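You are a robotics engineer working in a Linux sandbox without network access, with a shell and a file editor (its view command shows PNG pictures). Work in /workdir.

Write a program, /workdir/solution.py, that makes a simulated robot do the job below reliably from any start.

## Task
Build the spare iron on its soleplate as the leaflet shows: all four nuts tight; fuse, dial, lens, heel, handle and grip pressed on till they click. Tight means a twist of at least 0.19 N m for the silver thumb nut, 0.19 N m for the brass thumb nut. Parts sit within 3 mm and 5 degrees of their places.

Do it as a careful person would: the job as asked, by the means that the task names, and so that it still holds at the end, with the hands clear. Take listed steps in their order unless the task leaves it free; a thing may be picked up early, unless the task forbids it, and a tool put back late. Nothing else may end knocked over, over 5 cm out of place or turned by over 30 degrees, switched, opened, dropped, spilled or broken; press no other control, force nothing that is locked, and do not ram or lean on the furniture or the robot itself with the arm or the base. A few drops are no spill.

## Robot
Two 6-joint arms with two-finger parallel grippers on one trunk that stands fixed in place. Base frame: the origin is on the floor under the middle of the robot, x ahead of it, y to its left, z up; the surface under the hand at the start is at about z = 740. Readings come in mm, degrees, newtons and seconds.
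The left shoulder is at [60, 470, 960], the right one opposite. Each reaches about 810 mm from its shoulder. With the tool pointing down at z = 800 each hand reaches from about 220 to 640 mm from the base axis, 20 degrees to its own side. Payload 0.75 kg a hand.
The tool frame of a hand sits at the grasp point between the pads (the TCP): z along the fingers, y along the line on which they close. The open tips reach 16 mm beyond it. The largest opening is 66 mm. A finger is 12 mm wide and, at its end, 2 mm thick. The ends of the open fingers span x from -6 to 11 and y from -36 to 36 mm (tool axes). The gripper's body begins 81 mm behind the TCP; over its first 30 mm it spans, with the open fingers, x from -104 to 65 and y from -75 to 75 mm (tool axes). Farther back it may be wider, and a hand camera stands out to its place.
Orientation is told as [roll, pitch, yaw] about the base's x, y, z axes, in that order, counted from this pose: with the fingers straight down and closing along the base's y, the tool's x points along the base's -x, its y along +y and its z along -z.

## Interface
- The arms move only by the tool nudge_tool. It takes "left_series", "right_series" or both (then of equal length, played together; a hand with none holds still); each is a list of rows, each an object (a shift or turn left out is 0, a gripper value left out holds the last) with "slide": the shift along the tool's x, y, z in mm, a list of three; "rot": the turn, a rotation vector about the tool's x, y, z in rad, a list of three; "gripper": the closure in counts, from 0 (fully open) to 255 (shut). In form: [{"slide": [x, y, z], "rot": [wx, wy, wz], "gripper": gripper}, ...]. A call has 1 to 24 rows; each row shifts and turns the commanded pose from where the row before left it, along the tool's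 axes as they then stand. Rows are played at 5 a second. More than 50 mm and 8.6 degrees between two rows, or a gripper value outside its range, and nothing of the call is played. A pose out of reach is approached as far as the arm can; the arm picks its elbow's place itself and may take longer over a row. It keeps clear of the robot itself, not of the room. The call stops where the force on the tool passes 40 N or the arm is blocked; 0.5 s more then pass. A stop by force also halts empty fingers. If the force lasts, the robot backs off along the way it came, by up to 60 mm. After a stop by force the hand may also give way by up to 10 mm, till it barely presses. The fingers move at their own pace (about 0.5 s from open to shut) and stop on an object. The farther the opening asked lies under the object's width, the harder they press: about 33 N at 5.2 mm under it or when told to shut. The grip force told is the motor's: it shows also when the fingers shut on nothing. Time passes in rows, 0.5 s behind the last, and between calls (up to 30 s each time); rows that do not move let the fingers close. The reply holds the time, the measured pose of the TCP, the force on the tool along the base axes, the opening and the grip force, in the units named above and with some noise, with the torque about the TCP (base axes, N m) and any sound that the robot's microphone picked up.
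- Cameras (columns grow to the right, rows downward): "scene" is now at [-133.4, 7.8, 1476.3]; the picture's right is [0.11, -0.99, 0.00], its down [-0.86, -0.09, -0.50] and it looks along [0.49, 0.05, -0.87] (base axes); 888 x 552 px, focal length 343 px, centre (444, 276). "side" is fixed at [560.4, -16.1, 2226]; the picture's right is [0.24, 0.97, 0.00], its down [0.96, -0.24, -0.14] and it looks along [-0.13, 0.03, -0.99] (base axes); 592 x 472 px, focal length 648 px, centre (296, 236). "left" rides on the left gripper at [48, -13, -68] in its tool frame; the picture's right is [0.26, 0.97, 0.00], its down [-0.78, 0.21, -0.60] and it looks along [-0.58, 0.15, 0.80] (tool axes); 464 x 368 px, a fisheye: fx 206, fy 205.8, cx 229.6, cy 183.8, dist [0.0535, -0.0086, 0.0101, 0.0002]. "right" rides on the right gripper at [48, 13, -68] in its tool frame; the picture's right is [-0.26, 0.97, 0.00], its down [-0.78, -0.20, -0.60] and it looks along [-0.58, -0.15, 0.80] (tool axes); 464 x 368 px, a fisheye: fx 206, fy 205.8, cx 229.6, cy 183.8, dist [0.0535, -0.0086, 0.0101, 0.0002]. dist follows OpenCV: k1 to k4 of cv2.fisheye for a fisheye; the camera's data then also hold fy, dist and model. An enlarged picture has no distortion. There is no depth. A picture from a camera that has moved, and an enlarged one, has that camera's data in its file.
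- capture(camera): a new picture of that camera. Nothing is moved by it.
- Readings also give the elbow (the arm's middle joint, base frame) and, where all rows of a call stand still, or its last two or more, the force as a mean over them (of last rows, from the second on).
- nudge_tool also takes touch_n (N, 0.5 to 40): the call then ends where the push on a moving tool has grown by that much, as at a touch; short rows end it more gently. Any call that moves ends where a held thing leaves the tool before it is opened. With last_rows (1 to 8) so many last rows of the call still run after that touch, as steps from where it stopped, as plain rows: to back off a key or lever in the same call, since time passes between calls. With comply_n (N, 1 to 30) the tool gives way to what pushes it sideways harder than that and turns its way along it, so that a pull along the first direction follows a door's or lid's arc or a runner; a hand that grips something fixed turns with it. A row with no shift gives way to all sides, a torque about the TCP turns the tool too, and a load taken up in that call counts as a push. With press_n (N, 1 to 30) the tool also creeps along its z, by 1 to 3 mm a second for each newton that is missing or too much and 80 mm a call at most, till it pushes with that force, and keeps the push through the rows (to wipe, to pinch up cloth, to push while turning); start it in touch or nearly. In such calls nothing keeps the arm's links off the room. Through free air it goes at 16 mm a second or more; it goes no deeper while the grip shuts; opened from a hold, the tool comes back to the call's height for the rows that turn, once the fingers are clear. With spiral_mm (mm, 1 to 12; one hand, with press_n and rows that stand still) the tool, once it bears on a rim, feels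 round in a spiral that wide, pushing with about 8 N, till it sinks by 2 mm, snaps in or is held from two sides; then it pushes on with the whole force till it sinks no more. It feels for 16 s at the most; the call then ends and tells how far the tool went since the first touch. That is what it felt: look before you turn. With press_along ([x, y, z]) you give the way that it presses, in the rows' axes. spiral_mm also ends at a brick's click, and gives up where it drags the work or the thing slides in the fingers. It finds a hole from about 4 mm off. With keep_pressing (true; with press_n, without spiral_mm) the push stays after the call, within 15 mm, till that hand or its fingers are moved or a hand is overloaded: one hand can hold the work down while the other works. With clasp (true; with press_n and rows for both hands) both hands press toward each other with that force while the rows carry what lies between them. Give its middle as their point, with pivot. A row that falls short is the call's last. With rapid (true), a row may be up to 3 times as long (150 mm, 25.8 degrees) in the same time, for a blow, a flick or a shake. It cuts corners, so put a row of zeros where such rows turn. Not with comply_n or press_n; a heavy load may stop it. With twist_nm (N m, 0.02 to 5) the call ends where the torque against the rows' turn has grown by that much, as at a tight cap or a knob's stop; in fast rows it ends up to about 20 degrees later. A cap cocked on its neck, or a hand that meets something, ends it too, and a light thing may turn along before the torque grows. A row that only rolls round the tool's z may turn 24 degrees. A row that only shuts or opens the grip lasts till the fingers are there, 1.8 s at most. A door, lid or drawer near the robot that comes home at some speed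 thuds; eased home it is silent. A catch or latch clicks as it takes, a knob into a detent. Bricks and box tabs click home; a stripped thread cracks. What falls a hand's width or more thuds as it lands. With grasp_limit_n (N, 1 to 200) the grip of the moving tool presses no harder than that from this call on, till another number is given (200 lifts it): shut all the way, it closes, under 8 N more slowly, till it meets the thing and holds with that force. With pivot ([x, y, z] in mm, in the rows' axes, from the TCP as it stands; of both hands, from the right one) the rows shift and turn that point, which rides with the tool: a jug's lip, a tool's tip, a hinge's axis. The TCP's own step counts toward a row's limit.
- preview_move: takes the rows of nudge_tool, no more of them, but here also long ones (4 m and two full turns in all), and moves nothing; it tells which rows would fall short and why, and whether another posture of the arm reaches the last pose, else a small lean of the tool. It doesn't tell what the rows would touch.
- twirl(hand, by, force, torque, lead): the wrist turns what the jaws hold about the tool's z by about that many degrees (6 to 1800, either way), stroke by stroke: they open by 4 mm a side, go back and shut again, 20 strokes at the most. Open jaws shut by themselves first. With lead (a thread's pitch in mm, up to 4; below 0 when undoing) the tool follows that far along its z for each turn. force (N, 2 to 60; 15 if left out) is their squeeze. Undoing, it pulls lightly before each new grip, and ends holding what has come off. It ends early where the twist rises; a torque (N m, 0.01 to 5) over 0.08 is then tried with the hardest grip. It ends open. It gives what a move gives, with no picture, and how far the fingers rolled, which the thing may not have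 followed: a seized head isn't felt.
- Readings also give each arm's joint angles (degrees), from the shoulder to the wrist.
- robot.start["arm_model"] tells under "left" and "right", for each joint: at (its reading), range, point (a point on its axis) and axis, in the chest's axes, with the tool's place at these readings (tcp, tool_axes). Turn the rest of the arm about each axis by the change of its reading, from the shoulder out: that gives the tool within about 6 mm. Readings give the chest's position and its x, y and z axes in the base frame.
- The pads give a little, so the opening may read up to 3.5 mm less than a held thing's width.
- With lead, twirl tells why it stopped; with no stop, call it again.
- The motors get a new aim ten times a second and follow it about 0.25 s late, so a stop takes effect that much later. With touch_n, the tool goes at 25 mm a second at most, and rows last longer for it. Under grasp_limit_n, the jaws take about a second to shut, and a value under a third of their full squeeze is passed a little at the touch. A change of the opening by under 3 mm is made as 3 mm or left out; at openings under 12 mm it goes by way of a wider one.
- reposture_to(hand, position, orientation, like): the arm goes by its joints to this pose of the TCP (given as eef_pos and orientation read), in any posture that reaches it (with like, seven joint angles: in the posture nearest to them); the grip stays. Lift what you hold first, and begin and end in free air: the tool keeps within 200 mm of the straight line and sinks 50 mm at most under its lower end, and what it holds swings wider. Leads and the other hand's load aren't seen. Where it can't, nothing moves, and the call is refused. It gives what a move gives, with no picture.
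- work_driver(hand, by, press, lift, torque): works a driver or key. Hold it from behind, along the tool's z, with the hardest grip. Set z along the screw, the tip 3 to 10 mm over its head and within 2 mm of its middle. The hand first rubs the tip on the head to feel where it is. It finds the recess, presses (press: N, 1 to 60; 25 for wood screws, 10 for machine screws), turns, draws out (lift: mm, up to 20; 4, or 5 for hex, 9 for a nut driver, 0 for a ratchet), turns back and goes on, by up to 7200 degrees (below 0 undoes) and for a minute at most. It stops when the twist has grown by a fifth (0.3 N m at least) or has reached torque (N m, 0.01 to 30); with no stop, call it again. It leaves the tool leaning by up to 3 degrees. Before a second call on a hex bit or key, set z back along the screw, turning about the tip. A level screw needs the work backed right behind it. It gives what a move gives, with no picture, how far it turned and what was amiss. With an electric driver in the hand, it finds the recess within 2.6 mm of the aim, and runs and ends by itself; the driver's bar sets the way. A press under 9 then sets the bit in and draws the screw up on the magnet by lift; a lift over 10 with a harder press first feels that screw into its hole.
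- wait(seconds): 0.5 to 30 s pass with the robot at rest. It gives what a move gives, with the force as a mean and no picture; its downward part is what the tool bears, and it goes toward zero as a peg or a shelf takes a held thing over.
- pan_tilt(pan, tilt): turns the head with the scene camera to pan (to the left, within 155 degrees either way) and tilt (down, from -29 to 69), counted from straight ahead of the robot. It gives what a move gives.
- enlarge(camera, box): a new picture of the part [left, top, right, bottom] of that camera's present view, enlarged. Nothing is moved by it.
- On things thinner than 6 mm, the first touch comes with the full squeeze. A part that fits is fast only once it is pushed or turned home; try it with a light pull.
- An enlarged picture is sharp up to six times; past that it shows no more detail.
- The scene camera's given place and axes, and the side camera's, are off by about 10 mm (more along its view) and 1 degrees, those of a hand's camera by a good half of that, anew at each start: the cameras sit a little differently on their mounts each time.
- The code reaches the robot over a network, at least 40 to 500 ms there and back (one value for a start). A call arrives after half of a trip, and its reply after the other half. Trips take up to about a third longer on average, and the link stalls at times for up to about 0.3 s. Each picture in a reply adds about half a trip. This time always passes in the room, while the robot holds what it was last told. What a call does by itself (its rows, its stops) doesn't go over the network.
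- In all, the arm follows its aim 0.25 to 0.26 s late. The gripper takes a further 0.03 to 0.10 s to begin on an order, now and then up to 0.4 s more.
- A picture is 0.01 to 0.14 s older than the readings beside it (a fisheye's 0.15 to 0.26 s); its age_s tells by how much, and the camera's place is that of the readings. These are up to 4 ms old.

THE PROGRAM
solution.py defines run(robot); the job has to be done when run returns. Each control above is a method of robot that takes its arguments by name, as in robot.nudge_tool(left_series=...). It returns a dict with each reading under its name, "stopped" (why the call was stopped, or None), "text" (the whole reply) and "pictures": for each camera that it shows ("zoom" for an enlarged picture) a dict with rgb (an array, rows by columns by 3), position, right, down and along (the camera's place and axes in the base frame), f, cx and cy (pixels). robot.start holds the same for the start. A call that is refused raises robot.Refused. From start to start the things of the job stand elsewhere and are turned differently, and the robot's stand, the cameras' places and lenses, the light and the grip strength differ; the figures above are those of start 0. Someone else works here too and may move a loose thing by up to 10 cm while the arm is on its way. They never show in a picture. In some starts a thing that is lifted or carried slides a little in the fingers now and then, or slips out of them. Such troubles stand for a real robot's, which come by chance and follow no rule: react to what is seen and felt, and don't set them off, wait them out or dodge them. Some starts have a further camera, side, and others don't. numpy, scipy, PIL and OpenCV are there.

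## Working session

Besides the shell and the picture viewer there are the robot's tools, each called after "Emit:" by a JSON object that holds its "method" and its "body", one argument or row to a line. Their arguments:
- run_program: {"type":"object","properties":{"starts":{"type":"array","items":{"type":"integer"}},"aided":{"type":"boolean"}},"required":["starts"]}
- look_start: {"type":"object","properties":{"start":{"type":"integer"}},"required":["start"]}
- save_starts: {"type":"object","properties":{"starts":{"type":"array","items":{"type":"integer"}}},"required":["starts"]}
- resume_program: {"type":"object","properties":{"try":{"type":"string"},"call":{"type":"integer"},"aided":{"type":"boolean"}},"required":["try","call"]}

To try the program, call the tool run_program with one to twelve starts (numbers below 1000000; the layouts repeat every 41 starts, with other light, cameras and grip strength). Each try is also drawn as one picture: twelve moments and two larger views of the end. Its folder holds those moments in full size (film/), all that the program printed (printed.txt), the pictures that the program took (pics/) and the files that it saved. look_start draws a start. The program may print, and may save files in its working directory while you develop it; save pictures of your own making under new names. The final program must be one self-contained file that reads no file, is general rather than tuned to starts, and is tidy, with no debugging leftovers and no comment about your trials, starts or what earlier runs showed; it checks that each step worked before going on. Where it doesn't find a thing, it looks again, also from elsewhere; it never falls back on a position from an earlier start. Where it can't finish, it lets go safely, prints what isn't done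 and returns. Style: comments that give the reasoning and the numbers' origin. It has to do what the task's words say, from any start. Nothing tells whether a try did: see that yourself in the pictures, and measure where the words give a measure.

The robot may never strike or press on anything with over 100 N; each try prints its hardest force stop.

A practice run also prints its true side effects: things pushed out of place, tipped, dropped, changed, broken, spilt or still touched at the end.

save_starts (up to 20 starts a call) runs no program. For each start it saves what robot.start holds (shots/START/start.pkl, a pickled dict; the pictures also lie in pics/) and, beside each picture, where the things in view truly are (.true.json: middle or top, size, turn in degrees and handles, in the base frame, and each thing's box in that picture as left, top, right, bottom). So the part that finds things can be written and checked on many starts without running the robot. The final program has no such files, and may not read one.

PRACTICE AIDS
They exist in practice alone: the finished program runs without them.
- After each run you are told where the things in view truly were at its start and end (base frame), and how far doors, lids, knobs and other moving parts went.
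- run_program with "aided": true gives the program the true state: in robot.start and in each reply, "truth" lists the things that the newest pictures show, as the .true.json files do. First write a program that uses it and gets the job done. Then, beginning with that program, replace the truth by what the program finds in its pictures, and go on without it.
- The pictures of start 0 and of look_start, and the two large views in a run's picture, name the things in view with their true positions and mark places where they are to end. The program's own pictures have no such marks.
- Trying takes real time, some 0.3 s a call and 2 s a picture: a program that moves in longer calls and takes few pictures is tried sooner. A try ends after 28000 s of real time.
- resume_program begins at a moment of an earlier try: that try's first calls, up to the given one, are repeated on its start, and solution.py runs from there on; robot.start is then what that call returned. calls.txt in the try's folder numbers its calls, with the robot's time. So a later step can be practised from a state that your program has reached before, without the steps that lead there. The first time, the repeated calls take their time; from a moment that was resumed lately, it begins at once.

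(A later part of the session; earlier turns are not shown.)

```bash
cd /workdir; cat src/80_job*
```

```text
# ---------------------------------------------------------------------------------------------------------------------
# The job
# ---------------------------------------------------------------------------------------------------------------------

class Step:
    """A step of the leaflet. The part's origin goes to (x, 0, z). It comes in sideways above the height over, and on
    the way down meets its guide (the soleplate, unless a part is named) at the height entry. Then it rests, or is
    screwed down a thread of some pitch, or stops 2 mm short till it is pressed at a spot (x, y) of its own, and clicks.
    If it stays higher than it should by more than snag, it may be caught on an edge."""

    def __init__(self, name, x, z, entry, over=0.0, guide=None, pitch=None, spot=None, snag=3.0):
        self.name, self.kind, self.home = name, KINDS[name], shift(x, 0, z)
        self.entry, self.over = entry - z, max(over, entry) - z
        self.guide, self.pitch, self.spot, self.snag = guide, pitch, spot, snag
        self.drop = 0 if spot else 4  # unless it has to be pushed, a part may be let go of a little too high
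        self.part, self.tight, self.done, self.presses = None, False, False, 0

    def twin(self, T):
        """The twin of a pose that is turned most like home."""
        twins = T @ self.kind.twins
        return twins[np.trace(inv(self.home) @ twins, axis1=1, axis2=2).argmax()]

    def error(self, T):
        """How far a pose is beside home and above it, and by how many degrees it is turned from it."""
        off = inv(self.home) @ self.twin(T)
        middle = apply(off, self.kind.shape.middle) - self.kind.shape.middle
        turned = angle_between(off[:3, 2], UP) if self.kind.round else np.linalg.norm(vector_of(off))
        return np.hypot(*middle[:2]), middle[2], math.degrees(turned)


def leaflet():
    return [Step("element", 0, SOLE_TOP, STUD_TOP),
            Step("insulator", 0, 29.8, STUD_TOP),
            Step("pressure plate", 0, 33.8, STUD_TOP),
            *(Step("silver nut", x, 41.8, STUD_TOP, pitch=1.25) for x in STUDS),
            Step("terminal block", -82, SOLE_TOP, 35.2, 45),
            Step("thermostat", -10, 41.8, 47.4, 53, "pressure plate"),
            *(Step("spacer", x, 52.8, STUD_TOP) for x in STUDS),
            Step("fuse", -82, 39.8, 45.5, guide="terminal block", spot=(0, 0), snag=2.6),
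            Step("skirt", 0, 19.8, SOLE_TOP, STUD_TOP, snag=1.4),  # it can ride on the soleplate's 2 mm step
            Step("hood", 0, 44.8, 59.2, STUD_TOP),
            *(Step("brass nut", x, 73.8, STUD_TOP, pitch=1.0) for x in STUDS),
            Step("heel", -85.1, 73.8, 82.8, 115, "hood", spot=(6, 0)),
            Step("lens", 62.3, 73.8, 80.3, guide="hood", spot=(0, 0), snag=1.4),
            Step("dial", -10, 74.8, 82.8, 85, "thermostat", spot=(0, 0)),
            Step("handle", 0, 73.8, 84.8, 87, spot=(-10, 0), snag=4),
            Step("grip", 0, 124.0, 129.2, guide="handle", spot=(-23, 0))]


# Where to feel for a hole that was missed: on two rings, within the 1.3 mm that the narrowest chamfer catches.
SEARCH = [r * np.array([math.cos(a), math.sin(a)]) for r, n in ((1.4, 5), (2.8, 9)) for a in np.arange(n) * 2 * math.pi / n]
ROUND = np.array([rot_z(-rad(angle)) for angle in range(0, 360, 5)])  # clockwise, as a nut is done up
NUT_OPENING = 35.0
TWIST = 0.25  # N m: above the 0.19 that is asked for, and below the 0.35 at which a nut turns in the fingers


class Job(Hands):
    def __init__(self, robot):
        super().__init__(robot)
        self.steps = leaflet()

    def build(self):
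        self.prepare([step.kind for step in self.steps])
        for step in self.steps:
            self.do(step)

    def do(self, step):
        """Works at a step, by whatever its part's state calls for, till a look shows it done."""
        trouble = None
        for _ in range(24):
            try:
                if trouble:
                    self.recover(step, trouble)
                elif step.part is None or not step.part.fitted:
                    self.fetch(step)
                    self.put_on(step)
                elif step.pitch:
                    self.screw(step)
                else:
                    self.press(step)
                trouble = None
                if step.part is not None and step.part.fitted and self.check(step):
                    break
            except Trouble as raised:
                note("TROUBLE", step, raised)
                trouble = raised
        else:
            raise Trouble(f"the {step.name} could not be fitted" + (f": {trouble}" if trouble else ""))
        # Its guides hold a part closer to its home than a picture can tell.
        step.done, step.part.T = True, step.home
        self.scene.map_heights()
        if step.name in ("skirt", "hood"):
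            self.scene.stand += step.kind.shape.moved(step.home)

    def recover(self, step, trouble):
        """Gets the hand free, has a fresh look at the table, and finds the part again if it is lost."""
        part, arm, lost = self.handled, self.active, isinstance(trouble, Missing)
        if self.holding():
            self.let_go()
        elif self.held is not None:
            part.T, self.held, arm.load, lost = step.home if part.fitted else arm.tool() @ self.in_hand, None, 0.0, True
        if arm is not None and self.scene.room().hand_gap(arm.tool(), OPEN, 4) < 10:
            self.withdraw()
        if lost and part in self.scene.loose():
            self.scene.forget(part)
            self.look_round(part.kind, part.middle())
        else:
            self.look_round()

    def check(self, step):
        """Whether the step is done: the part is seen at home and, unless it only rests, has clicked or is tight. One that
        three looks from different sides do not show on its guides counts as loose again."""
        part, seen, placed = step.part, False, step.part.T
        looks = 2 if step.name == "skirt" else 1  # its thin walls can mislead one view by as much as it may ride high
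        fast = step.tight or step.spot and any(arm.clicked for arm in self.arms)
        # From where the hand let go, the camera sees too little of the largest parts.
        first = (0, 25) if part.shape.radius > 90 or self.active is None else ()
        self.use(self.active or self.arms[int(step.home[0, 3] > 0)])
        part.doubt = doubt((1.2, 1.2, 5 if step.pitch else 2), 2)
        for swings in (first, (50, 0), (-50, 20)):
            if self.examine_from_about(part, swings) if swings else self.examine(part):
                seen, (beside, above, turned) = True, step.error(part.T)
                note("check", part, beside, above, turned, fast)
                if fast:  # it can't have locked anywhere but at home, so it only has to be there still
                    if beside < 5 and above < 5:
                        return True
                elif step.spot or step.pitch:  # ready to be pressed or screwed
                    if step.presses < 3 and beside < 4 and turned < 12 and above < step.entry + 1:
                        return False
                elif beside < 3 and turned < 4.5 and above < 2.2:
                    looks -= 1
                    if not looks:
                        return True
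        part.fitted, step.presses, step.tight = False, 0, False
        if not seen:
            part.T = placed
            raise Missing(f"the {part.name} is not on its place")
        return False

    # Putting on ---------------------------------------------------------------------------------------------------

    def fetch(self, step):
        """Takes up a part for the step, in a hold in which it can be put on."""
        for _ in range(10):
            parts = [part for part in self.scene.loose() if part.kind is step.kind]
            if not parts:
                step.part = None
                if not self.look_round(step.kind):
                    raise Trouble(f"the {step.name} is nowhere to be seen")
                continue
            goal = Station(step.kind, step.home, self.arms, step.over + 14).check(self.scene.room(*parts), step.drop)
            routes = [(plan(part, self.arms, self.scene.room(part), self.tried, goal), part) for part in parts]
            route, step.part = min(routes, key=lambda pair: pair[0].cost if pair[0] else np.inf)
            note("route", step, *((route.cost, route.arm, step.kind.grasps.index(route.grasp), route.target is not None and route.target[:3, 3]) if route else ()))
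            if route is None:
                self.make_way(step.part, goal)
            elif self.pick(step.part, route):
                if route.target is None:
                    return
                if not self.set_down(route.target):
                    self.put_aside()
        raise Trouble(f"the {step.name} can't be got into a hold that fits it")

    def find_home(self, step, views, home):
        """Where the step's part belongs by what the views show of the thing that guides it, if they show enough."""
        guide = next((other.part for other in self.steps if other.name == step.guide), None)
        shape, T = (SOLE, np.eye(4)) if guide is None else (guide.shape, guide.T)
        screens = [self.active.blinds(), *self.scene.screens(guide), *[(SOLE, np.eye(4))] * (guide is not None)]
        found = fit(views, shape, T, doubt((0.9, 0.9, 0.4), (0.15, 0.15, 0.3 if guide is None else 0.7)), screens, (6, 4, 3))
        note("guide", step, found, views, shape)
        if found.support < 0.3 or found.count < 25:
            return home
        moved = found.T @ inv(T)  # the guide is level, whatever the fit says
        return shift(*apply(moved, step.home[:3, 3])[:2], step.home[2, 3]) @ rot_z(vector_of(moved)[2])

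    def put_on(self, step):
        """Brings the held part over its place, lowers it onto its guides, starts or presses it, and lets go."""
        arm, part = self.active, self.held
        for either in self.arms:
            either.clicked = False
        twin = self.best_twin(step.home, step.over + 14, step.drop, (45, 90, 135) if step.pitch else ())
        if twin is None:
            self.tried += self.tried[-1:] * 2
            raise Trouble(f"the {part.name} is not held so that it can be put on")
        home, hover = step.home, shift(0, 0, step.over + 14) @ step.home @ twin @ inv(self.in_hand)
        lookout = self.lookout(hover)
        if lookout is not None:
            self.go(lookout)
            home = self.find_home(step, self.views_of(apply(home, part.shape.points)), home)
        self.go(hover)
        if step.over > step.entry + 20:
            self.check_hold(self.views_of(self.held_points()))
            arm.settle(shift(0, 0, step.over + 8) @ step.home @ twin @ inv(self.in_hand), within=1.5)
            arm.line(shift(0, 0, step.entry + 10) @ step.home @ twin @ inv(self.in_hand), 40)
        for attempt in range(3):
            views = self.views_of(np.vstack([self.held_points(), self.held_points() - 14 * UP]))
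            self.check_hold(views)
            home = self.find_home(step, views, home)
            goal = home @ twin @ inv(self.in_hand)
            point = apply(self.in_hand @ inv(twin), (0, 0, 0))  # the place on the tool that is to meet the guide
            room = self.scene.room(part)
            rise = max(needed_rise(room, goal, self.grasp.width, step.drop)[0], min(-room.hand_gap(goal, arm.width, 1), step.drop))
            arm.line(shift(0, 0, step.entry + 7) @ goal, 60)
            arm.settle(shift(0, 0, step.entry + 4) @ goal, point)
            part.fitted = True
            if self.click_in(step, goal, point, rise, attempt == 2) if step.spot else self.enter(step, goal, point, rise):
                return self.release()
            part.fitted = False
            arm.line(shift(0, 0, step.entry + 12) @ goal, 60)
        part.studied = False
        raise Trouble(f"the {part.name} does not go on")

    def enter(self, step, goal, point, rise):
        """Lowers the part to the goal, or to so far above it as the fingers must stay. False if it misses its guides."""
        arm, radius = self.active, step.kind.shape.radius
        entered = max(step.entry - 3.7, rise + 1)
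        height = arm.lower(goal, point, entered - 0.8, 2.5, 7, SEARCH)
        note("entry", step, height, step.entry, arm.offset(goal, point), rise)
        if height > entered + 1:
            arm.stir(goal, point, radius, 2.2)
            height = arm.lower(goal, point, entered - 0.8, 2.5)
            note("stirred in", step, height)
        if height > entered + 1:
            return False
        height = arm.lower(goal, point, rise - 0.5, 6 if step.entry > 20 else 3)
        for reach in () if step.pitch else (1.5, 2.2, 3.0):
            if height > rise + step.snag:
                note("snag", step, height, rise)
                arm.stir(goal, point, radius, reach)
                height = arm.lower(goal, point, rise - 0.5)
        note("seat", step, height, rise, arm.offset(goal, point))
        if step.pitch:
            self.start_thread(step, shift(0, 0, height) @ goal)
        return True

    # Clicking -----------------------------------------------------------------------------------------------------

    def click_in(self, step, goal, point, rise, last):
        """Lowers a part onto its catches and pushes it home. False if it has to be lifted and aimed anew.

        Beside its hole it stands only 3 mm higher than in it, and the hand's height is known to 1.2 mm. So in doubt the
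        hole is felt for, and then the click decides. At the last attempt a doubtful part is left for a look."""
        arm, radius = self.active, step.kind.shape.radius
        height = arm.lower(goal, point, rise - 0.5, 2.5) - rise
        note("entry", step, height, step.entry, arm.offset(goal, point), rise)
        for attempt in range(4 if radius > 40 else 2):
            if height > step.snag + (1.5 if attempt else 0):
                if attempt % 2 and radius > 40:  # two guides far apart may call for a twist
                    arm.stir(goal, point, radius, 2.2)
                else:
                    goal = arm.grope(goal, point)
                height = arm.lower(goal, point, rise - 0.5, 2.5) - rise
                note("groped", step, height, arm.offset(goal, point))
        note("seat", step, height, rise, arm.offset(goal, point))
        if height > step.snag + 3:
            return False
        # A push through a hold that is off to one side would tip the part; it is then pressed from above instead.
        if np.hypot(*(apply(inv(self.in_hand), TIP)[:2] - step.spot)) > 25:
            return True
        self.push(goal, point, 36 if radius < 12 else 44 if radius < 20 else 68)  # more would flip a small part that has missed
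        return arm.clicked or height < step.snag or last

    def push(self, goal, point, most=68):
        """Pushes a point of the tool down toward the goal, harder and harder, till something clicks."""
        arm = self.active
        # The task gives 6 to 24 N for such fits. The reading holds up to 8 N of friction, and shows about half of each
        # newton that is asked for. As the arm bends it pulls inward, which is made up for.
        way = 0.25 * self.outward(apply(goal, point), 0, 0) - UP
        for force in range(12, most + 1, 8):
            if arm.clicked:
                break
            height = arm.offset(goal, point)[2]
            stopped = arm.step(shift(0, 0, height - 1) @ goal, force * way, point, lead=0.5)
            note("push", "", force, arm.offset(goal, point), arm.force, stopped, arm.clicked)
            if stopped or arm.force[2] > 32 or arm.offset(goal, point)[2] < -5:
                break

    def press(self, step):
        """Presses a part that sits on its guides home with the shut fingertips."""
        part, room = step.part, self.scene.room()
        step.presses += 1
        spot = apply(part.T, (*step.spot, 0))
        spot[2] = room.top(spot, 1)
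        poses = np.array([pointing(spot + 5 * math.sin(rad(lean)) * UP, rad(heading), rad(lean), rad(roll))
                          for lean in (0, 10, 20, 30, 40, 48) for heading in range(0, 360, 15) for roll in (0, 90, 180, 270)])
        costs = np.array([strain(arm, poses, 30) + 0.3 * (arm is not self.active) for arm in self.arms])
        reached = np.isfinite(costs).any(0)
        costs[:, reached] += np.where(room.hand_gap(shift(0, 0, 3) @ poses[reached], 0) > 0, 0, np.inf)
        if not np.isfinite(costs.min()):
            raise Trouble(f"no hand can press the {part.name}")
        side, best = np.unravel_index(costs.argmin(), costs.shape)
        self.use(self.arms[side])
        arm = self.active
        self.go(shift(0, 0, 30) @ poses[best], 0)
        self.views_of(part.points())
        arm.line(shift(0, 0, 8) @ poses[best], 60)
        arm.settle(shift(0, 0, 5) @ poses[best])
        arm.lower(poses[best], end=-step.entry)
        self.push(shift(0, 0, -step.error(part.T)[1]) @ poses[best], TIP)
        arm.rise(HOVER)
        arm.grip(OPEN)

    # Screwing -----------------------------------------------------------------------------------------------------

    @staticmethod
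    def arcs(arm, poses, room):
        """For each of the tool's poses round a nut, by how many more it can go on: half a turn at the most."""
        q = arm.joints(poses)
        good = joint_room(q) > rad(3)
        good[good] = room.hand_gap(poses[good], NUT_OPENING - 2) > -0.5
        good &= np.roll(good, -1) & (abs(np.roll(q, -1, 0) - q).max(1) < rad(13))
        return np.array([np.argmin(np.append(np.roll(good, -k)[:36], False)) for k in range(len(poses))])

    def start_thread(self, step, T):
        """Turns the nut as far as the present hold allows, pushing lightly, so that it catches before it is let go of."""
        arm = self.active
        poses = step.home @ ROUND @ inv(step.home) @ T
        count = self.arcs(arm, poses, self.scene.room(step.part))[0]
        note("start", step, count * 5)
        if count:
            arm.follow(arm.timed(arm.joints(poses[:count + 1]), 150), push=4)

    def screw(self, step):
        """Does the nut up stroke by stroke, till the twist stops two strokes in a row with the nut seen to be down."""
        nut, room, choices = step.part, self.scene.room(step.part), []
        for arm, grasp in itertools.product(self.arms, step.kind.grasps):
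            if grasp.T[0, 2] > -1e-6:  # leaning the other way is the same as half a turn further round
                counts = self.arcs(arm, step.home @ ROUND @ grasp.T, room)
                merit = counts.max() * (1 if arm is self.active else 0.8) - 8 * angle_between(grasp.T[:3, 2], -UP)
                longest = np.nonzero(counts == counts.max())[0]
                choices.append((merit - 99 * (counts.max() < 3), arm, grasp, longest[len(longest) // 2], counts.max()))
        _, arm, grasp, first, count = max(choices, key=lambda choice: choice[0])
        note("arc", step, arm.side, count * 5, math.degrees(angle_between(grasp.T[:3, 2], -UP)))
        if count < 3:
            raise Trouble(f"no hand has room to turn the {step.name}")
        poses = step.home @ np.roll(ROUND, -first, 0)[:count + 1] @ grasp.T
        height = max(step.error(nut.T)[1], 0)
        self.use(arm)
        self.go(shift(0, 0, height + 35) @ poses[0], NUT_OPENING)
        self.views_of(nut.points())
        arm.line(shift(0, 0, height + 12) @ poses[0])
        if arm.lower(poses[0], end=height, stride=4) > height + 3.5:
            raise Trouble(f"the fingers do not get down round the {step.name}")
        turned_when_down = 0.0
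        for _ in range(14):
            turns, stops = self.strokes(poses, height, step.pitch)
            nut.T, nut.doubt = shift(0, 0, max(height - turns * step.pitch, 0)) @ step.home, doubt((0.7, 0.7, 2), 1.5)
            if not self.examine(nut):
                break
            before, height = height, max(step.error(nut.T)[1], 0)
            note("screwed", step, turns, stops, height, before - height)
            # A weak grip slips on a nut that is tight, before the twist is felt.
            turned_when_down += turns * (max(before, height) < 1)
            step.tight = height < 2.2 if stops == 2 else turned_when_down > 4
            if step.tight or stops == 2 or before - height < 0.3 * turns * step.pitch and height > 1:
                break
        self.withdraw()

    def strokes(self, poses, height, pitch):
        """Turns a nut that is so high above its seat by two turns or so, and ends with the fingers open round it.
        Returns the turns made and the number of strokes in a row that the twist has stopped."""
        arm, turns, stops = self.active, 0.0, 0
        while turns < 2 and stops < 2:
            heights = np.maximum(height - pitch * (turns + np.arange(len(poses)) / len(ROUND)), 0)
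            path = arm.joints(np.array([shift(0, 0, z) @ T for z, T in zip(heights, poses)]))
            stopped = arm.follow(arm.timed(path, 150, 11), 0, rapid=True, twist_nm=TWIST)
            reached = abs(path - arm.q).max(1).argmin()
            if stopped:
                note("stop", "", stopped[:75], reached * 5, heights[reached], arm.torque[2] * 100, arm.width)
            if stopped and "torque" not in stopped:
                arm.grip(NUT_OPENING)
                raise Trouble(f"the hand was stopped while turning ({stopped})")
            turns += reached / len(ROUND)
            stops = (stops + 1 if reached < 12 else 1) if stopped else 0
            back = arm.joints(shift(0, 0, heights[reached]) @ poses[max(reached, 1)::-1])
            arm.follow(arm.timed(back, 150, 13), NUT_OPENING, rapid=True)
        return turns, stops

    # Ending -------------------------------------------------------------------------------------------------------

    def finish(self):
        """Lets go of anything that is still held, and takes the hands clear."""
        if self.holding():
            self.let_go()
        self.use(None)


def run(robot):
    job = Job(robot)
    for stage in (job.build, job.finish):
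        try:
            stage()
        except (Trouble, robot.Refused) as trouble:
            print("Stopped:", trouble)
    left = [step.name for step in job.steps if not step.done]
    print("Not done: " + ", ".join(left) if left else "The iron is built.")
```

```bash
cd /workdir; cat src/55_grasps.py src/25_parts.py src/20_models.py src/50_room.py
```

```text
# ---------------------------------------------------------------------------------------------------------------------
# How parts are held, and by which arm. The jig lies at the limit of the arms' reach, so the hands have to lean, and
# a part that no single hold takes from where it lies to where it belongs is set down and taken anew on the way.
# ---------------------------------------------------------------------------------------------------------------------

HOVER = 45.0  # how far above a part the hand looks at it
PLAY, LEAST_PLAY = 8.0, 4.0  # how much wider than a part the fingers pass it: as a rule, and where room is short


class Grasp:
    """A tool pose in a part's axes, the part's width there, a cost, and how much higher it may be taken if need be.
    The fingers come straight down, but where one has to get under the part they slide the last so many mm lengthwise."""

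    def __init__(self, T, width, cost, slack, slide=0.0):
        self.T, self.width, self.cost, self.slack, self.slide = T, width, cost, slack, slide


def pinches(at, width, floor, heading=0, cost=0.0, slack=3.0, depth=4.0, leans=(0, 10, 20, 27, 34, 41, 48, 55), slide=0.0):
    """Grasps about a point that lean either way along a heading (degrees) and close across it. The fingertips go past
    the point by depth, or till their lower corner (5 mm from their middle) is at the floor."""
    grasps = []
    for lean in sorted({way * rad(lean) for lean in leans for way in (1, -1)}):
        past = min(depth, (at[2] - floor - 5 * abs(math.sin(lean))) / max(math.cos(lean), 0.1))
        grasps += [Grasp(pointing(at, rad(heading), lean, roll) @ shift(0, 0, past), width, cost, slack, slide)
                   for roll in (0, math.pi)]
    return grasps


def plate_pinches(floor, slack, places=((-12, 0), (-28, 0.3), (-45, 1.2), (3, 0.8))):
    """Grasps across a plate at places along it, each with a cost. Its sides are parallel behind its middle (x = -10),
    and taper ahead of it."""
    return [grasp for x, cost in places
            for grasp in pinches((x, 0, 3), np.interp(x, (-28, -12, 3), (56.5, 55.8, 54)), floor, cost=cost, slack=slack, depth=7)]


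def wall_pinches():
    """The skirt is too wide for the hand, and is taken by its wall: at either side, or at the rear. Its long sides do
    not show how far along them the fingers are, so the camera has to be on the side of the nearer end."""
    sides = [grasp for x, y, slope, end, cost in ((-35, 48.9, -1.5, -1, 0.1), (-50, 49.1, 0.5, -1, 0), (-75, 48, 4, -1, 0.8),
                                                  (10, 44.3, -12, 1, 0.3), (28, 39.7, -17, 1, 0.2))
             for way in (1, -1) for grasp in pinches((x, way * y, 17), 5.2, 9, way * slope, cost, depth=8)
             if grasp.T[0, 0] * end > 0]
    for grasp in sides:
        grasp.cost += 3 * max(-grasp.T[2, 0], 0) ** 2  # from underneath, the camera only grazes the wall
    return sides + pinches((-98.2, 0, 17), 5.2, 9, 90, 1.5, depth=8)


def hood_pinches():
    """The hood is taken by its ridge. A camera that is low beside it sees little but the hood's end."""
    grasps = [grasp for x, width, cost in ((-22, 56, 0), (-45, 57, 0.6), (-5, 55.5, 0.4))
              for grasp in pinches((x, 0, 22), width, 15, cost=cost, depth=6)]
    for grasp in grasps:
        grasp.cost += 3 * max(-grasp.T[2, 0], 0) ** 2
    return grasps


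class Kind:
    """A kind of part.

    Its twins are the turns that leave it the same, its doubles those that leave its outline much the same, and its
    rests are the ways it can lie. A small part has a body (its sizes along x, y and z, the last negative if it can't be
    taken by its ends) by which it can be held however it lies. Its weight (N) counts only where it makes the arm sag.
    """

    def __init__(self, name, grasps, turns=1, either_end=False, rests=(), body=None, doubles=(), weight=0.0):
        self.name, self.shape, self.grasps, self.round = name, SHAPES[name], grasps, turns > 2
        self.spots, self.weight, self.heavy = SPOTS.get(name, ()), weight, weight > 5
        self.doubles = [turn(np.radians(double), self.shape.middle) for double in doubles]
        ends = [np.eye(4)] + [turn((0, math.pi, 0), self.shape.middle)] * either_end
        self.twins = np.array([rot_z(2 * math.pi * k / turns) @ end for k in range(turns) for end in ends])
        self.rests = [shift(0, 0, -apply(R, self.shape.points)[:, 2].min()) @ R for R in (np.eye(4), *rests)]
        self.leeway = []  # turns out of a rest from which it falls back into that rest
        for rest, axis in itertools.product(self.rests[1:] if body else (), range(3)):
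            if abs(rest[2, axis]) < 0.1 and body[axis] > 0:
                heading = math.degrees(math.atan2(rest[1, axis], rest[0, axis])) + 90
                self.take_lying(rest, (0, 0, abs(body[2]) / 2), body[axis], heading)

    def take_lying(self, rest, at, width, heading, cost=1.0):
        """Adds grasps about a point of the part for when it lies in one of its rests."""
        self.grasps += [Grasp(inv(rest) @ grasp.T, width, cost, 2.0)
                        for grasp in pinches(apply(rest, at), width, 1.5, heading, depth=2)]


def on_side(axis, degrees=90):
    return turn(rad(degrees) * np.eye(3)[axis])


KINDS = {kind.name: kind for kind in (
    # The thin plates lie on rails, which lets the fingertips reach below them.
    Kind("element", plate_pinches(-2.5, 3.4)),
    Kind("insulator", plate_pinches(-2.5, 3.4)),
    # The pressure plate swings in the fingers unless they are near its middle: on its sides, or on its pocket's rim.
    Kind("pressure plate", plate_pinches(1.0, 3.0, ((-11, 0), (-18, 0.7), (-4, 0.7))) + pinches((-10, 0, 11), 33, 8.6, 90, 1.5, 0.7)
         + pinches((-10, 0, 11), 38.6, 8.6, 0, 1.5, 0.7), weight=7.2),
    Kind("silver nut", pinches((0, 0, 5.5), 24.7, 1.5), 24, True, [on_side(1)], (24.7, 24.7, 11)),
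    # Only 6 mm lie between the terminal block's place and the plates, so across its width it is best held high up.
    Kind("terminal block", pinches((0, 0, 7), 48, 2, cost=0.2) + pinches((0, 0, 10), 18, 7.5, 90, 0.6, 1.5), 2,
         rests=[on_side(1), on_side(0)], body=(18, 48, -14), doubles=[(0, 0, 0), (0, 180, 0)]),
    # The thermostat's lowest 5.6 mm go into its pocket.
    Kind("thermostat", pinches((0, 0, 11.5), 31.8, 7, slack=2.0) + pinches((0, 0, 11.5), 25.6, 7, 90, slack=2.0), 2,
         rests=[on_side(1), on_side(0)], body=(25.6, 31.8, -15.8)),
    Kind("spacer", pinches((0, 0, 8.5), 16, 3, depth=2.5), 24, True, [on_side(1)], (16, 16, 17)),
    Kind("fuse", pinches((0, 0, 7), 23.7, 2, depth=2) + pinches((0, 0, 7), 13.7, 2, 90, depth=2), 2,
         rests=[on_side(1), on_side(0), on_side(1, 180)], body=(13.7, 23.7, 13.8),
         doubles=[(0, angle, 0) for angle in (0, 90, 180, 270)]),
    Kind("skirt", wall_pinches()),
    Kind("hood", hood_pinches(), weight=1.5),
    Kind("brass nut", pinches((0, 0, 5.5), 24.7, 1.5), 24, True, [on_side(1)], (24.7, 24.7, 11)),
    # The heel is taken by its lug, by the top of its plate, or by the plate's edges.
    Kind("heel", pinches((-1, 0, 5), 36, 1.2) + pinches((-23.3, 0, 40), 6.6, 25, 90, 1.0, depth=7, slide=25)
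         + pinches((-23.3, 0, 32), 53, -20, 0, 9, depth=9, leans=range(72, 140, 8)),
         rests=[on_side(1, 56.9), on_side(1, -90)]),
    Kind("lens", pinches((0, 0, 5.5), 14, 1.2, slack=2.0, depth=1.5), 24, rests=[on_side(1), on_side(1, 130), on_side(1, 180)],
         body=(14, 14, 13), doubles=[(0, 0, 0), (0, 180, 0)]),
    Kind("dial", [grasp for heading in range(0, 180, 15) for grasp in pinches((0, 0, 6), 39.4, 1.5, heading)],
         doubles=[(0, 0, angle) for angle in range(0, 360, 4)]),
    # The handle is taken by its bar or, once it has toppled, by a leg.
    Kind("handle", [grasp for x, cost in ((-12, 0), (-27, 0.3)) for grasp in pinches((x, 0, 46.4), 33.2, 38, cost=cost, depth=7)]
         + [grasp for x, cost in zip(STUDS, (1, 1.5))
            for grasp in pinches((x, 0, 8), 36.8, 1.5, 90, cost, leans=(62, 70, 80, 92, 104, 116, 128, 140, 152), slide=36)],
         rests=[on_side(0, angle) for angle in (92, -92, 160, -160)]),
    Kind("grip", [grasp for x, width, cost in ((-23, 33.4, 0), (-45, 34, 0.8), (0, 33, 0.8)) for grasp in pinches(
        (x, 0, 4), width, -1.0, cost=cost, slack=2.0, depth=6)], rests=[on_side(1, 180)], doubles=[(0, 0, 0), (180, 0, 0)]))}
# Between its faces, the terminal block can be taken only beside its pins.
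for end in (-17, 17):
    KINDS["terminal block"].take_lying(KINDS["terminal block"].rests[1], (0, end, 7), 14, 90, 2.5)
# The heel can't stand. Set down on its lower edge, it leans over onto its lug, 57 degrees from upright.
del KINDS["heel"].rests[0]
KINDS["heel"].leeway = [turn((0, -rad(angle), 0), np.array([-20, 0, -47.5])) for angle in (15, 30, 45)]
# The handle falls back onto its legs from up to 33 degrees. A grip that lies on its back is turned end over end.
KINDS["handle"].leeway = [turn((rad(angle), 0, 0), np.array([0, -18.7 * np.sign(angle), 0])) for angle in (12, -12, 20, -20)]
KINDS["grip"].take_lying(KINDS["grip"].rests[1], (-23, 0, 3), 33.4, 0)
KINDS["grip"].leeway = [turn((0, rad(angle), 0), np.array([BAR[-(angle > 0), 0], 0, 0])) for angle in (66, -66, 74, -74)]


def strain(arm, poses, above, reserve=2.5):
    """A cost for holding the tool at poses, and a height above them: for leaning, and for joints near their limits.
    Plans keep some degrees in reserve, for the part that does not sit in the hand just as planned."""
    room = np.minimum(joint_room(arm.joints(poses)), joint_room(arm.joints(shift(0, 0, above) @ poses)))
    lean = np.arccos(np.clip(-poses[..., 2, 2], -1, 1))
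    cost = 0.6 * (lean / rad(45)) ** 2 + 1.5 * np.maximum(1 - room / rad(15), 0) ** 2
    return np.where((room > rad(reserve - 1)) & (lean < rad(64 - reserve)), cost, np.inf)


def overload(arm, poses):
    """A cost for the torque on the shoulder with the pressure plate in the hand. By the links' weights it goes with
    this sum of the wrist's and the tool's reach, and near 1300 mm the shoulder can hold the arm but no longer raise it."""
    q = arm.joints(poses)
    return (np.maximum(1.15 * wrist_radius(q) + np.linalg.norm(forward(q)[..., :2, 3], axis=-1) - 1170, 0) / 60) ** 2


def needed_rise(room, poses, width, allowed):
    """How much higher than the poses the hand has to stay, with its fingers opened round a part of that width, and a
    cost for that. Rather than rise by more than is allowed, the hand makes do with the least of room."""
    roomy = np.maximum(0.5 - room.hand_gap(poses, min(width + PLAY, OPEN)), 0)
    if np.all(roomy <= allowed):
        return roomy, 0.15 * roomy
    snug = np.maximum(0.5 - room.hand_gap(poses, width + LEAST_PLAY, 1), allowed)
    return np.minimum(roomy, snug), np.where(roomy > allowed, 2 + 0.15 * snug, 0.15 * roomy)


def skew_between(A, B):
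    """The degrees between two poses."""
    return math.degrees(np.linalg.norm(vector_of(inv(A) @ B)))


def berth(grasp, skew):
    """The room that a part takes up between fingers that are so many degrees askew to it."""
    return grasp.width + 0.45 * skew


class Station:
    """A pose at which a part is taken or left, with the cost of doing so for each arm, grasp and twin. The pose may be
    askew to that in which the part lies: the fingers turn it as they shut, or it topples when they open."""

    def __init__(self, kind, T, arms, above, lying=None):
        self.kind, self.T, self.skew = kind, T, 0 if lying is None else skew_between(T, lying)
        self.poses = (T @ kind.twins)[None] @ np.array([grasp.T for grasp in kind.grasps])[:, None]
        self.costs = np.full((len(arms), *self.poses.shape[:2]), np.inf)
        # The fingers must point down and, unless one slides under the part, close along a fairly level line.
        sliding = np.array([[grasp.slide > 0] for grasp in kind.grasps])
        fair = (-self.poses[..., 2, 2] > 0.45) & (sliding | (abs(self.poses[..., 2, 1]) < 0.6))
        for costs, arm in zip(self.costs, arms):
            costs[fair] = strain(arm, self.poses[fair], above) + 0.08 * self.skew
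            if kind.heavy:
                costs[fair] += overload(arm, self.poses[fair])

    def check(self, room, drop=None, lying=None):
        """Rules out what collides. A part may be taken higher by its grasp's slack, and let go of higher by drop."""
        itself = Room([(self.kind.shape, self.T if lying is None else lying)])
        for index, grasp in enumerate(self.kind.grasps):
            tried = np.isfinite(self.costs[:, index]).any(0)
            if tried.any():
                poses, allowed = self.poses[index, tried], grasp.slack if drop is None else drop
                width = berth(grasp, 0 if lying is None else self.skew)
                rises, costs = needed_rise(room, poses, width, allowed)
                good = (rises <= allowed) & (itself.hand_gap(poses @ shift(0, 0, -grasp.slide), min(width + PLAY, OPEN), 0) > -3)
                self.costs[:, index, tried] += np.where(good & (width < OPEN - LEAST_PLAY), costs, np.inf)
        return self

    def avoid(self, tried):
        """Makes the grasps dearer that are much like one of the poses tried."""
        for T in tried:
            near = np.linalg.norm(self.poses[..., :3, :] @ (*TIP, 1) - apply(T, TIP), axis=-1) < 9
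            self.costs += near * (abs(self.poses[..., :3, 1] @ T[:3, 1]) > 0.9) * (0.5 + (self.poses[..., :3, 2] @ T[:3, 2] > 0.97))
        return self


# Places to set a part down, in zones: before the jig, where both arms reach, and on either board.
ZONES = ([[(x + dx, y) for y in (-165, -190, -135) for dx in (0, -20, 20)] for x in (0, -60, 60, -110, 110)]
         + [[(way * x, y) for x in xs for y in (-110, -60, -10, -140, 40)] for way in (1, -1) for xs in ((230, 270), (340, 390, 520))])


def resting_places(kind, room):
    """Poses on free, flat ground: for each rest, heading and zone the first that is."""
    for rest in kind.rests:
        spread = kind.round and abs(rest[2, 2]) > 0.99
        for heading in np.radians([0] if spread else range(0, 360 // (2 if len(kind.twins) == 2 and rest[2, 2] > 0.99 else 1), 20)):
            lying = rot_z(heading) @ rest
            footprint = apply(lying, kind.shape.cloud(6.0)) - apply(lying, kind.shape.middle)
            for zone in ZONES:
                for x, y in zone:
                    points = footprint + (x, y, 0)
                    level = room.top(points, 12).max()
                    if level < 9 and room.bottom(points, 12).min() > level - 0.5:
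                        yield shift(*((x, y) - apply(lying, kind.shape.middle)[:2]), level) @ lying
                        break


def releases(kind, T):
    """The poses in which a part can be let go of so as to lie at T."""
    def lowest(S):
        return apply(S, kind.shape.points)[:, 2].min()

    return [T] + [T @ leeway for leeway in kind.leeway if lowest(T @ leeway) > lowest(T) - 0.5]


class Route:
    """The first leg of a part's way: the arm, its grasp, the turn that the shutting fingers give the part, the tool's
< truncated lines 242-359 >
...s(-1), key=lambda outcome: outcome[0])[1]


def boat(rear, tip, half_width):
    return hull(rear, tip, np.array([0.922, 1, 0.921, 0.615, 0.02]) * half_width)


def plate(thickness):
    holes = (STUDS[0], 0), (STUDS[1], 0)
    return (prism(hull(-67, 69.8, (27.9, 28.3, 27.2, 20.3, 1.2)), 0, thickness)
            + rims(4.6, thickness, *holes) + rims(4.6, 0, *holes, facing=-1))


def bored(radius, height, bore):
    return lathe([(radius, 0), (radius, height)]) + rims(bore, height, (0, 0)) + rims(bore, 0, (0, 0), facing=-1)


def arch(x, half_width, height):
    """A section of the grip: half of a superellipse."""
    a = np.linspace(0, math.pi, 13)
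    return np.column_stack([x + 0 * a, half_width * np.sign(np.cos(a)) * abs(np.cos(a)) ** 0.7, height * abs(np.sin(a)) ** 0.7])


# The outline that the handle's bar and the grip share, as x, half width and the grip's height.
BAR = np.array([(-103.1, 12, 10.2), (-99.2, 17.1, 12), (-60, 17.5, 12), (-40, 16.3, 12), (-22.7, 15.4, 12), (10, 16.4, 12),
                (34.8, 16.4, 12), (43.4, 12.1, 10.1), (49, 4, 5.7)])
POCKET = rectangle(-26.5, 6.5, -19.3, 19.3), rectangle(-23.5, 3.5, -16.6, 16.6)
RIDGE = hull(-99.7, 82.9, (25, 26, 25.8, 24.1, 17.2, 0.5))
LEG = [(18.7, 0), (18.2, 13), (16.2, 20), (14.5, 28), (15.5, 42.6)]
SCREWS = rims(2.8, 9.4, (-7, -9), (-7, 0), (-7, 9)).moved(rot_y(rad(90)))
SHAPES = {
    "element": plate(4).painted(BROWN),
    "insulator": plate(4).painted(WHITE),
    "pressure plate": (plate(8) + loft(ring(POCKET[0], 8), ring(POCKET[0], 13.6), ring(POCKET[1], 13.6),
                                       ring(POCKET[1], 8), tube=True)).painted(CHARCOAL),
    "silver nut": bored(12.35, 11, 4.3).painted(SILVER),
    "terminal block": ((box(-9, 9, -24, 24, 0, 14) + rims(3, 14, (0, -18), (0, 18))
                        + rims(3, 0, (0, -18), (0, 18), facing=-1)).painted(WHITE)
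                       + (peg(2, 14, 19.7, 0, -6, 0.8) + peg(2, 14, 19.7, 0, 6, 0.8)
                          + SCREWS + SCREWS.moved(rot_z(math.pi))).painted(BRASS)),
    "thermostat": (box(-12.8, 12.8, -15.9, 15.9, 0, 15.8).painted(BLUE) + prism(circle(5.4, n=12), 15.8, 18).painted(SILVER)
                   + peg(3, 18, 41).painted(BRASS)),
    "spacer": bored(8, 17, 3.5).painted(WHITE),
    "fuse": (box(-6.85, 6.85, -11.85, 11.85, 0.1, 13.9) + rims(2.5, 0, (0, -6), (0, 6), facing=-1)).painted(RED),
    "skirt": loft(ring(boat(-101.5, 100, 52.2), 0), ring(boat(-101.1, 100.3, 51.7), 12.5), ring(boat(-99.7, 95.9, 50.45), 25),
                  ring(boat(-95.7, 89.1, 46.45), 25), ring(boat(-95.4, 89.8, 46.6), 0), tube=True).painted(TEAL),
    "hood": (loft(ring(boat(-100.7, 95.7, 50), 0), ring(boat(-100, 90.4, 45.2), 8), ring(boat(-99.8, 87, 37), 12.4),
                  ring(boat(-99.6, 82.8, 26), 13.2), crease=50) + prism(RIDGE, 13.2, 29)
             + rims(3.55, 29, (STUDS[0], 0), (STUDS[1], 0)) + rims(4.65, 29, (-10, 0))
             + peg(4, 29, 38, -85.1) + peg(2.5, 29, 35.5, 62.3)).painted(CREAM),
    "brass nut": bored(12.35, 11, 3.3).painted(BRASS),
    "heel": (prism(mirrored([(-47.5, 45.1), (-35.2, 46.7), (15.5, 27.3), (43.3, 20.8), (49.6, 14.7)]), 20, 26.6)
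             .moved(rot_y(rad(-90))) + box(-20, 11, -18, 18, 0, 9) + rims(4.5, 9, (0, 0))
             + rims(4.5, 0, (0, 0), facing=-1)).painted(TEAL),
    "lens": (lathe([(7, 0), (7, 8), (5.6, 11.9), (3.2, 13)], n=20, crease=50) + rims(3, 0, (0, 0), facing=-1)).painted(ORANGE),
    "dial": (lathe([(19.7, 0), (19.7, 12)], n=32) + rims(2, 12, (10.8, 0)) + rims(3.4, 0, (0, 0), facing=-1)
             + rims(1.1, 12, (0, -10.8), (-9.4, 0), (-12.2, 0), (-2.9, 10.8), (0, 10.8), (2.9, 10.8))).painted(CREAM),
    "handle": (prism(mirrored(BAR[:, :2]), 42.6, 50.2) + lathe(LEG, STUDS[0], 0, 16, crease=50) + lathe(LEG, STUDS[1], 0, 16, crease=50)
               + peg(2.9, 50.2, 55.4, -66.1) + peg(2.9, 50.2, 55.4, 18.9)).painted(CREAM),
    "grip": loft(*(arch(*section) for section in BAR), crease=50).painted(TEAL),
}
# Holes, pins and dots (a pose whose z faces out, and a radius) by which to tell poses whose outlines are alike.
SPOTS = {"fuse": [(shift(0, y, 0) @ rot_x(math.pi), 2.5) for y in (-6, 6)],
         "terminal block": [(shift(0, y, 15), 2.5) for y in (-6, 6)],
         "lens": [(rot_x(math.pi), 3)],
         "grip": [(shift(x, 0, 0) @ rot_x(math.pi), 3.3) for x in (-66.1, 18.9)],
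         "dial": [(shift(x, y, 12), 1.1) for x, y in ((0, -10.8), (-9.4, 0), (-12.2, 0), (-2.9, 10.8), (0, 10.8), (2.9, 10.8))]}


# ---------------------------------------------------------------------------------------------------------------------
# The bench, the parts and the hand. Sizes were measured by fitting these shapes to enlarged pictures.
# ---------------------------------------------------------------------------------------------------------------------

# A paint is its chroma (see chroma()), how far that may stray, and its darkest and brightest grey level.
BLACK = (0.0, 0.0, 0.15, 0, 75)
STEEL = (0.0, 0.0, 0.07, 25, 255)
WOOD = (0.18, -0.28, 0.07, 35, 255)
SLATE = (-0.085, 0.125, 0.05, 20, 170)
GRAPHITE = (-0.03, 0.06, 0.07, 0, 130)
CHARCOAL = (-0.01, 0.08, 0.12, 0, 90)
WHITE = (0.0, 0.0, 0.13, 35, 255)
SILVER = (-0.01, 0.02, 0.13, 30, 255)
CREAM = (0.055, -0.135, 0.1, 35, 255)
BROWN = (0.45, -0.4, 0.13, 20, 255)
BRASS = (0.33, -0.72, 0.2, 25, 255)
ORANGE = (0.9, -0.55, 0.25, 25, 255)
RED = (1.5, -0.05, 0.35, 15, 255)
BLUE = (-0.3, 0.85, 0.3, 10, 255)
TEAL = (-1.05, 0.03, 0.35, 10, 255)

# The bench's axes: the origin lies on the table under the jig's middle, x points to the iron's nose, z up.
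TABLE_Z = 740.0
BOARD_TOP, SOLE_TOP = 8.0, 25.8
STUDS = (-50.0, 30.0)
STUD_TOP = 84.2
STUD = [(3.9, SOLE_TOP), (3.9, 48.8), (2.85, 50.3), (2.85, 82.7), (1.75, STUD_TOP)]
PIN = [(2.35, SOLE_TOP), (2.35, 33.2), (1.35, 35.2)]
# The boards' and the jig's edges are rounded, and seem to lie 0.4 mm inside them.
JIG = (prism(rectangle(-128.5, 126.8, -79.55, 79.55), 0.7, 13.5).painted(SLATE)
       + prism(hull(-112.9, 120.8, (59.3, 64.3, 59.15, 39.55, 1.3)), 13.5, 19.1).painted(GRAPHITE))
SOLE = (prism(hull(-99.9, 98.1, (47.3, 51.25, 47.25, 31.7, 1.3)), 19.1, 19.8)
        + prism(hull(-94.3, 88.5, (41.8, 45.55, 41.85, 27.75, 0.7)), 19.8, SOLE_TOP)
        + lathe(STUD, STUDS[0], 0, 12) + lathe(STUD, STUDS[1], 0, 12)
        + lathe(PIN, -82, -18, 8) + lathe(PIN, -82, 18, 8)).painted(STEEL)
BOARDS = (box(-455.4, -156.1, -184.9, 144.8, 0.7, 7.65).painted(WOOD), box(154.3, 453.6, -184.9, 144.8, 0.7, 7.65).painted(WOOD))
STAND = JIG + SOLE
BENCH = STAND + BOARDS[0] + BOARDS[1]
# What stands on the boards: rails for the grip and the plates, and the heel's post; pegs for the spacers and the heel.
RAILS = [box(x - 4, x + 4, y - half, y + half, 8, 16) for x in (-390.7, -325.3)
         for y, half in ((-155.5, 16), (-78.5, 23.5), (9, 23.5), (96, 23.5))]
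RACKS = sum(RAILS[1:], RAILS[0]).painted(WOOD), box(403.5, 429.5, 72, 107, 8, 56.2).painted(WOOD)
HEEL_POST = np.array([419.2, 89.4, 56.2])
PEGS = peg(2.7, 8, 16, -250.5, -35) + peg(2.7, 8, 16, -190.5, -35), peg(3.5, 56.2, 63, *HEEL_POST[:2])
TABLE = (-600, 600, -232, 313)
# Behind the table's free part stand trays of cloths, and between them an A3 leaflet leans back by 30 degrees.
TRAYS = box(-700, 700, 313, 345, 0, 70) + box(-700, 700, 345, 480, 0, 150)
LEAFLET = (box(-210, 210, 0, 297, -3, 0) + mark(rectangle(-202, 202, 9, 262), 0)).moved(shift(0, 0, 2) @ rot_x(rad(60))).painted(WHITE)

TIP = np.array([3.5, 0.0, 16.0])  # the middle of the fingertips' edges, in the tool's axes
OPEN = 66.0


def finger(way):
    """The finger on one side of the shut hand: a tapered blade, the roll on the camera's side and the slide's block."""
    def span(inner, outer):
        return sorted((way * inner, way * outer))

    blade = loft(*(ring(rectangle(-1.7 - 0.355 * back, 8.4 + 0.19 * back, *span(0.1 * back, thick)), TIP[2] - back)
                   for back, thick in ((71.7, 25), (51, 22.7), (26, 12), (0, 1.1))), crease=60)
    roll = prism(circle(9.6, 16.8, 50.1, 16), *span(6.3, 25)).moved(rot_x(rad(-90)))
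    return (blade + roll + prism(rectangle(-18.7, 18.7, *span(6.8, 25)), -76, -55.7)).painted(BLACK)


FINGERS = finger(1), finger(-1)


def fingers(width):
    return FINGERS[0].moved(shift(0, width / 2, 0)) + FINGERS[1].moved(shift(0, -width / 2, 0))


# ---------------------------------------------------------------------------------------------------------------------
# Keeping clear of things
# ---------------------------------------------------------------------------------------------------------------------

def near_and_far(shape):
    """A finger's points: close-set near its tip, sparse behind."""
    near, far = shape.cloud(2.0), shape.cloud(7.0)
    return near[near[:, 2] > -10], far[far[:, 2] <= -10]


FINGER_POINTS = [near_and_far(shape) for shape in FINGERS]
# The rail, the camera, the housing opposite it, the motor and the wrist, from the task's figures and from pictures.
BODY_POINTS = np.vstack([shape.cloud(14.0) for shape in (
    box(-19, 19, -75, 75, -99, -72), box(35, 66, -28, 28, -92, -58), box(-104, -45, -23, 23, -135, -83),
    box(-45, 35, -30, 30, -140, -95), box(-38, 38, -35, 35, -235, -140))])


class Room:
    """A map of how high things stand on the table, in cells of 1 mm."""
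    LOW, SIZE = np.array([-720, -330]), np.array([1440, 820])

    def __init__(self, items, ground=None):
        if ground is None:
            self.heights = np.full(self.SIZE, -1, np.float32)  # no place to put things, beyond the table's edges
            (left, right), (front, back) = self.cells(np.reshape(TABLE, (2, 2)).T)
            self.heights[left:right, front:back] = 0
        else:
            self.heights = ground.heights.copy()
        for shape, T in items:
            points = apply(T, shape.cloud(1.5 if shape.radius < 150 else 4.0))
            cells = np.array(self.cells(points))
            low, high = cells.min(1), cells.max(1) + 1
            layer = np.full(high - low + 8, -1, np.float32)
            np.maximum.at(layer, tuple(cells - low[:, None] + 4), points[:, 2])
            layer = cv2.morphologyEx(layer, cv2.MORPH_CLOSE, np.ones((3, 3) if shape.radius < 150 else (7, 7), np.uint8))
            area = self.heights[low[0]:high[0], low[1]:high[1]]
            np.maximum(area, layer[4:-4, 4:-4], out=area)
        self.grown, self.shrunk = {}, {}

    def cells(self, points):
        return tuple(np.clip(np.rint(points[..., k] - self.LOW[k]).astype(np.intp), 0, self.SIZE[k] - 1) for k in (0, 1))

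    def top(self, points, margin):
        """The greatest height within so many mm of each point."""
        if margin not in self.grown:
            form = cv2.MORPH_ELLIPSE if margin < 7 else cv2.MORPH_RECT
            self.grown[margin] = cv2.dilate(self.heights, cv2.getStructuringElement(form, (2 * margin + 1,) * 2))
        return self.grown[margin][self.cells(points)]

    def bottom(self, points, margin):
        """The least height within so many mm of each point."""
        if margin not in self.shrunk:
            self.shrunk[margin] = cv2.erode(self.heights, np.ones((2 * margin + 1,) * 2, np.uint8))
        return self.shrunk[margin][self.cells(points)]

    def is_flat(self, points, margin):
        return self.top(points, margin).max() - self.bottom(points, margin).min() < 0.5

    def gap(self, poses, points, margin):
        """For each pose, how far the lowest of the points stays above whatever is within the margin of it."""
        W = np.swapaxes(poses[..., :3, :3].astype(np.float32) @ points.T.astype(np.float32), -1, -2) + poses[..., None, :3, 3]
        return (W[..., 2] - self.top(W, margin)).min(-1)

    def hand_gap(self, poses, width, margin=2):
        """The same for the hand. Parts behind the fingertips are less well known and get more room."""
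        gaps = [self.gap(poses, BODY_POINTS, max(margin, 8)) - 5]
        for (near, far), way in zip(FINGER_POINTS, (1, -1)):
            out = np.array([0, way * width / 2, 0])
            gaps += [self.gap(poses, near + out, margin), self.gap(poses, far + out, max(margin, 3)) - 2]
        return np.min(gaps, 0)


def raised(q, rise):
    """The joint angles with the hand lifted so many mm by the shoulder, on an arc that is always within reach."""
    q, angle = q.copy(), rise / np.maximum(wrist_radius(q), 250)
    q[..., 1] -= angle
    q[..., 4] += angle * np.cos(q[..., 3])
    return np.clip(q, *JOINT_RANGE.T)


def way_to(arm, goal, room, load, opening):
    """Joint angles on the way to a goal, over whatever is between. A load (its points, in the tool's axes) is carried
    no higher than it has to be, so that it would not fall far."""
    way = np.linspace(arm.q, goal, len(arm.timed([arm.q, goal], 50)) + 1)  # about 10 mm apart
    apart = 10 * abs(np.subtract.outer(*[np.arange(len(way))] * 2))
    clearance, slope = (35, 0.6) if load is None else (23 + arm.load, 1.0)
    for attempt in range(5):
        poses = arm.tool(way)
        gaps, tips = room.hand_gap(poses, opening, 8), poses[:, :3, 3]
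        if load is not None:
            gaps = np.minimum(gaps, room.gap(poses, load, 8))
        if not attempt:  # near its ends the way may come as close to things as the ends themselves do
            wanted = np.minimum(gaps[0] + 0.4 * apart[0], gaps[-1] + 0.4 * apart[-1]).clip(max=clearance)
        rises = (wanted - gaps).clip(0 if attempt or load is None else -150)
        way = raised(way, (tips[:, 2] + rises - slope * apart).max(1) - tips[:, 2])
    return [arm.q, *way, goal]


def travel(arm, goal, room, load=None, opening=None):
    """Goes by the joints to the goal's angles. With a heavy part, the shoulder can't keep up with more than 85 mm a second."""
    speed = 230 if load is None else 85 if arm.load > 5 else 140
    stopped = arm.follow(arm.timed(way_to(arm, goal, room, load, arm.width if opening is None else opening), speed), opening)
    if stopped and "force" in stopped:
        raise Trouble(f"the arm was stopped on its way ({stopped})")
    if stopped or arm.adrift or abs(arm.q - goal).max() > rad(1.8):
        arm.regain_command()
        if arm.follow(arm.timed(way_to(arm, goal, room, load, arm.width), 75)):
            raise Trouble("the arm does not get to where it is sent")


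def stances(arm, point, distance, leans=(0, 15, 30, 42), above=rad(12)):
    """Tool poses from which the camera sees a point at a distance, just past the fingertips, and their joint angles."""
    sight = apply(arm.mount @ rot_x(above), (0, 0, distance))
    poses = np.array([pointing((0, 0, 0), rad(heading), rad(lean), rad(roll)) for lean in leans
                      for heading in range(0, 360, 15) for roll in ((0, 90, 180, 270) if lean else (0,))])
    poses[:, :3, 3] = point - poses[:, :3, :3] @ sight
    q = arm.joints(poses)
    within = joint_room(q) > 0
    return poses[within], q[within]
```

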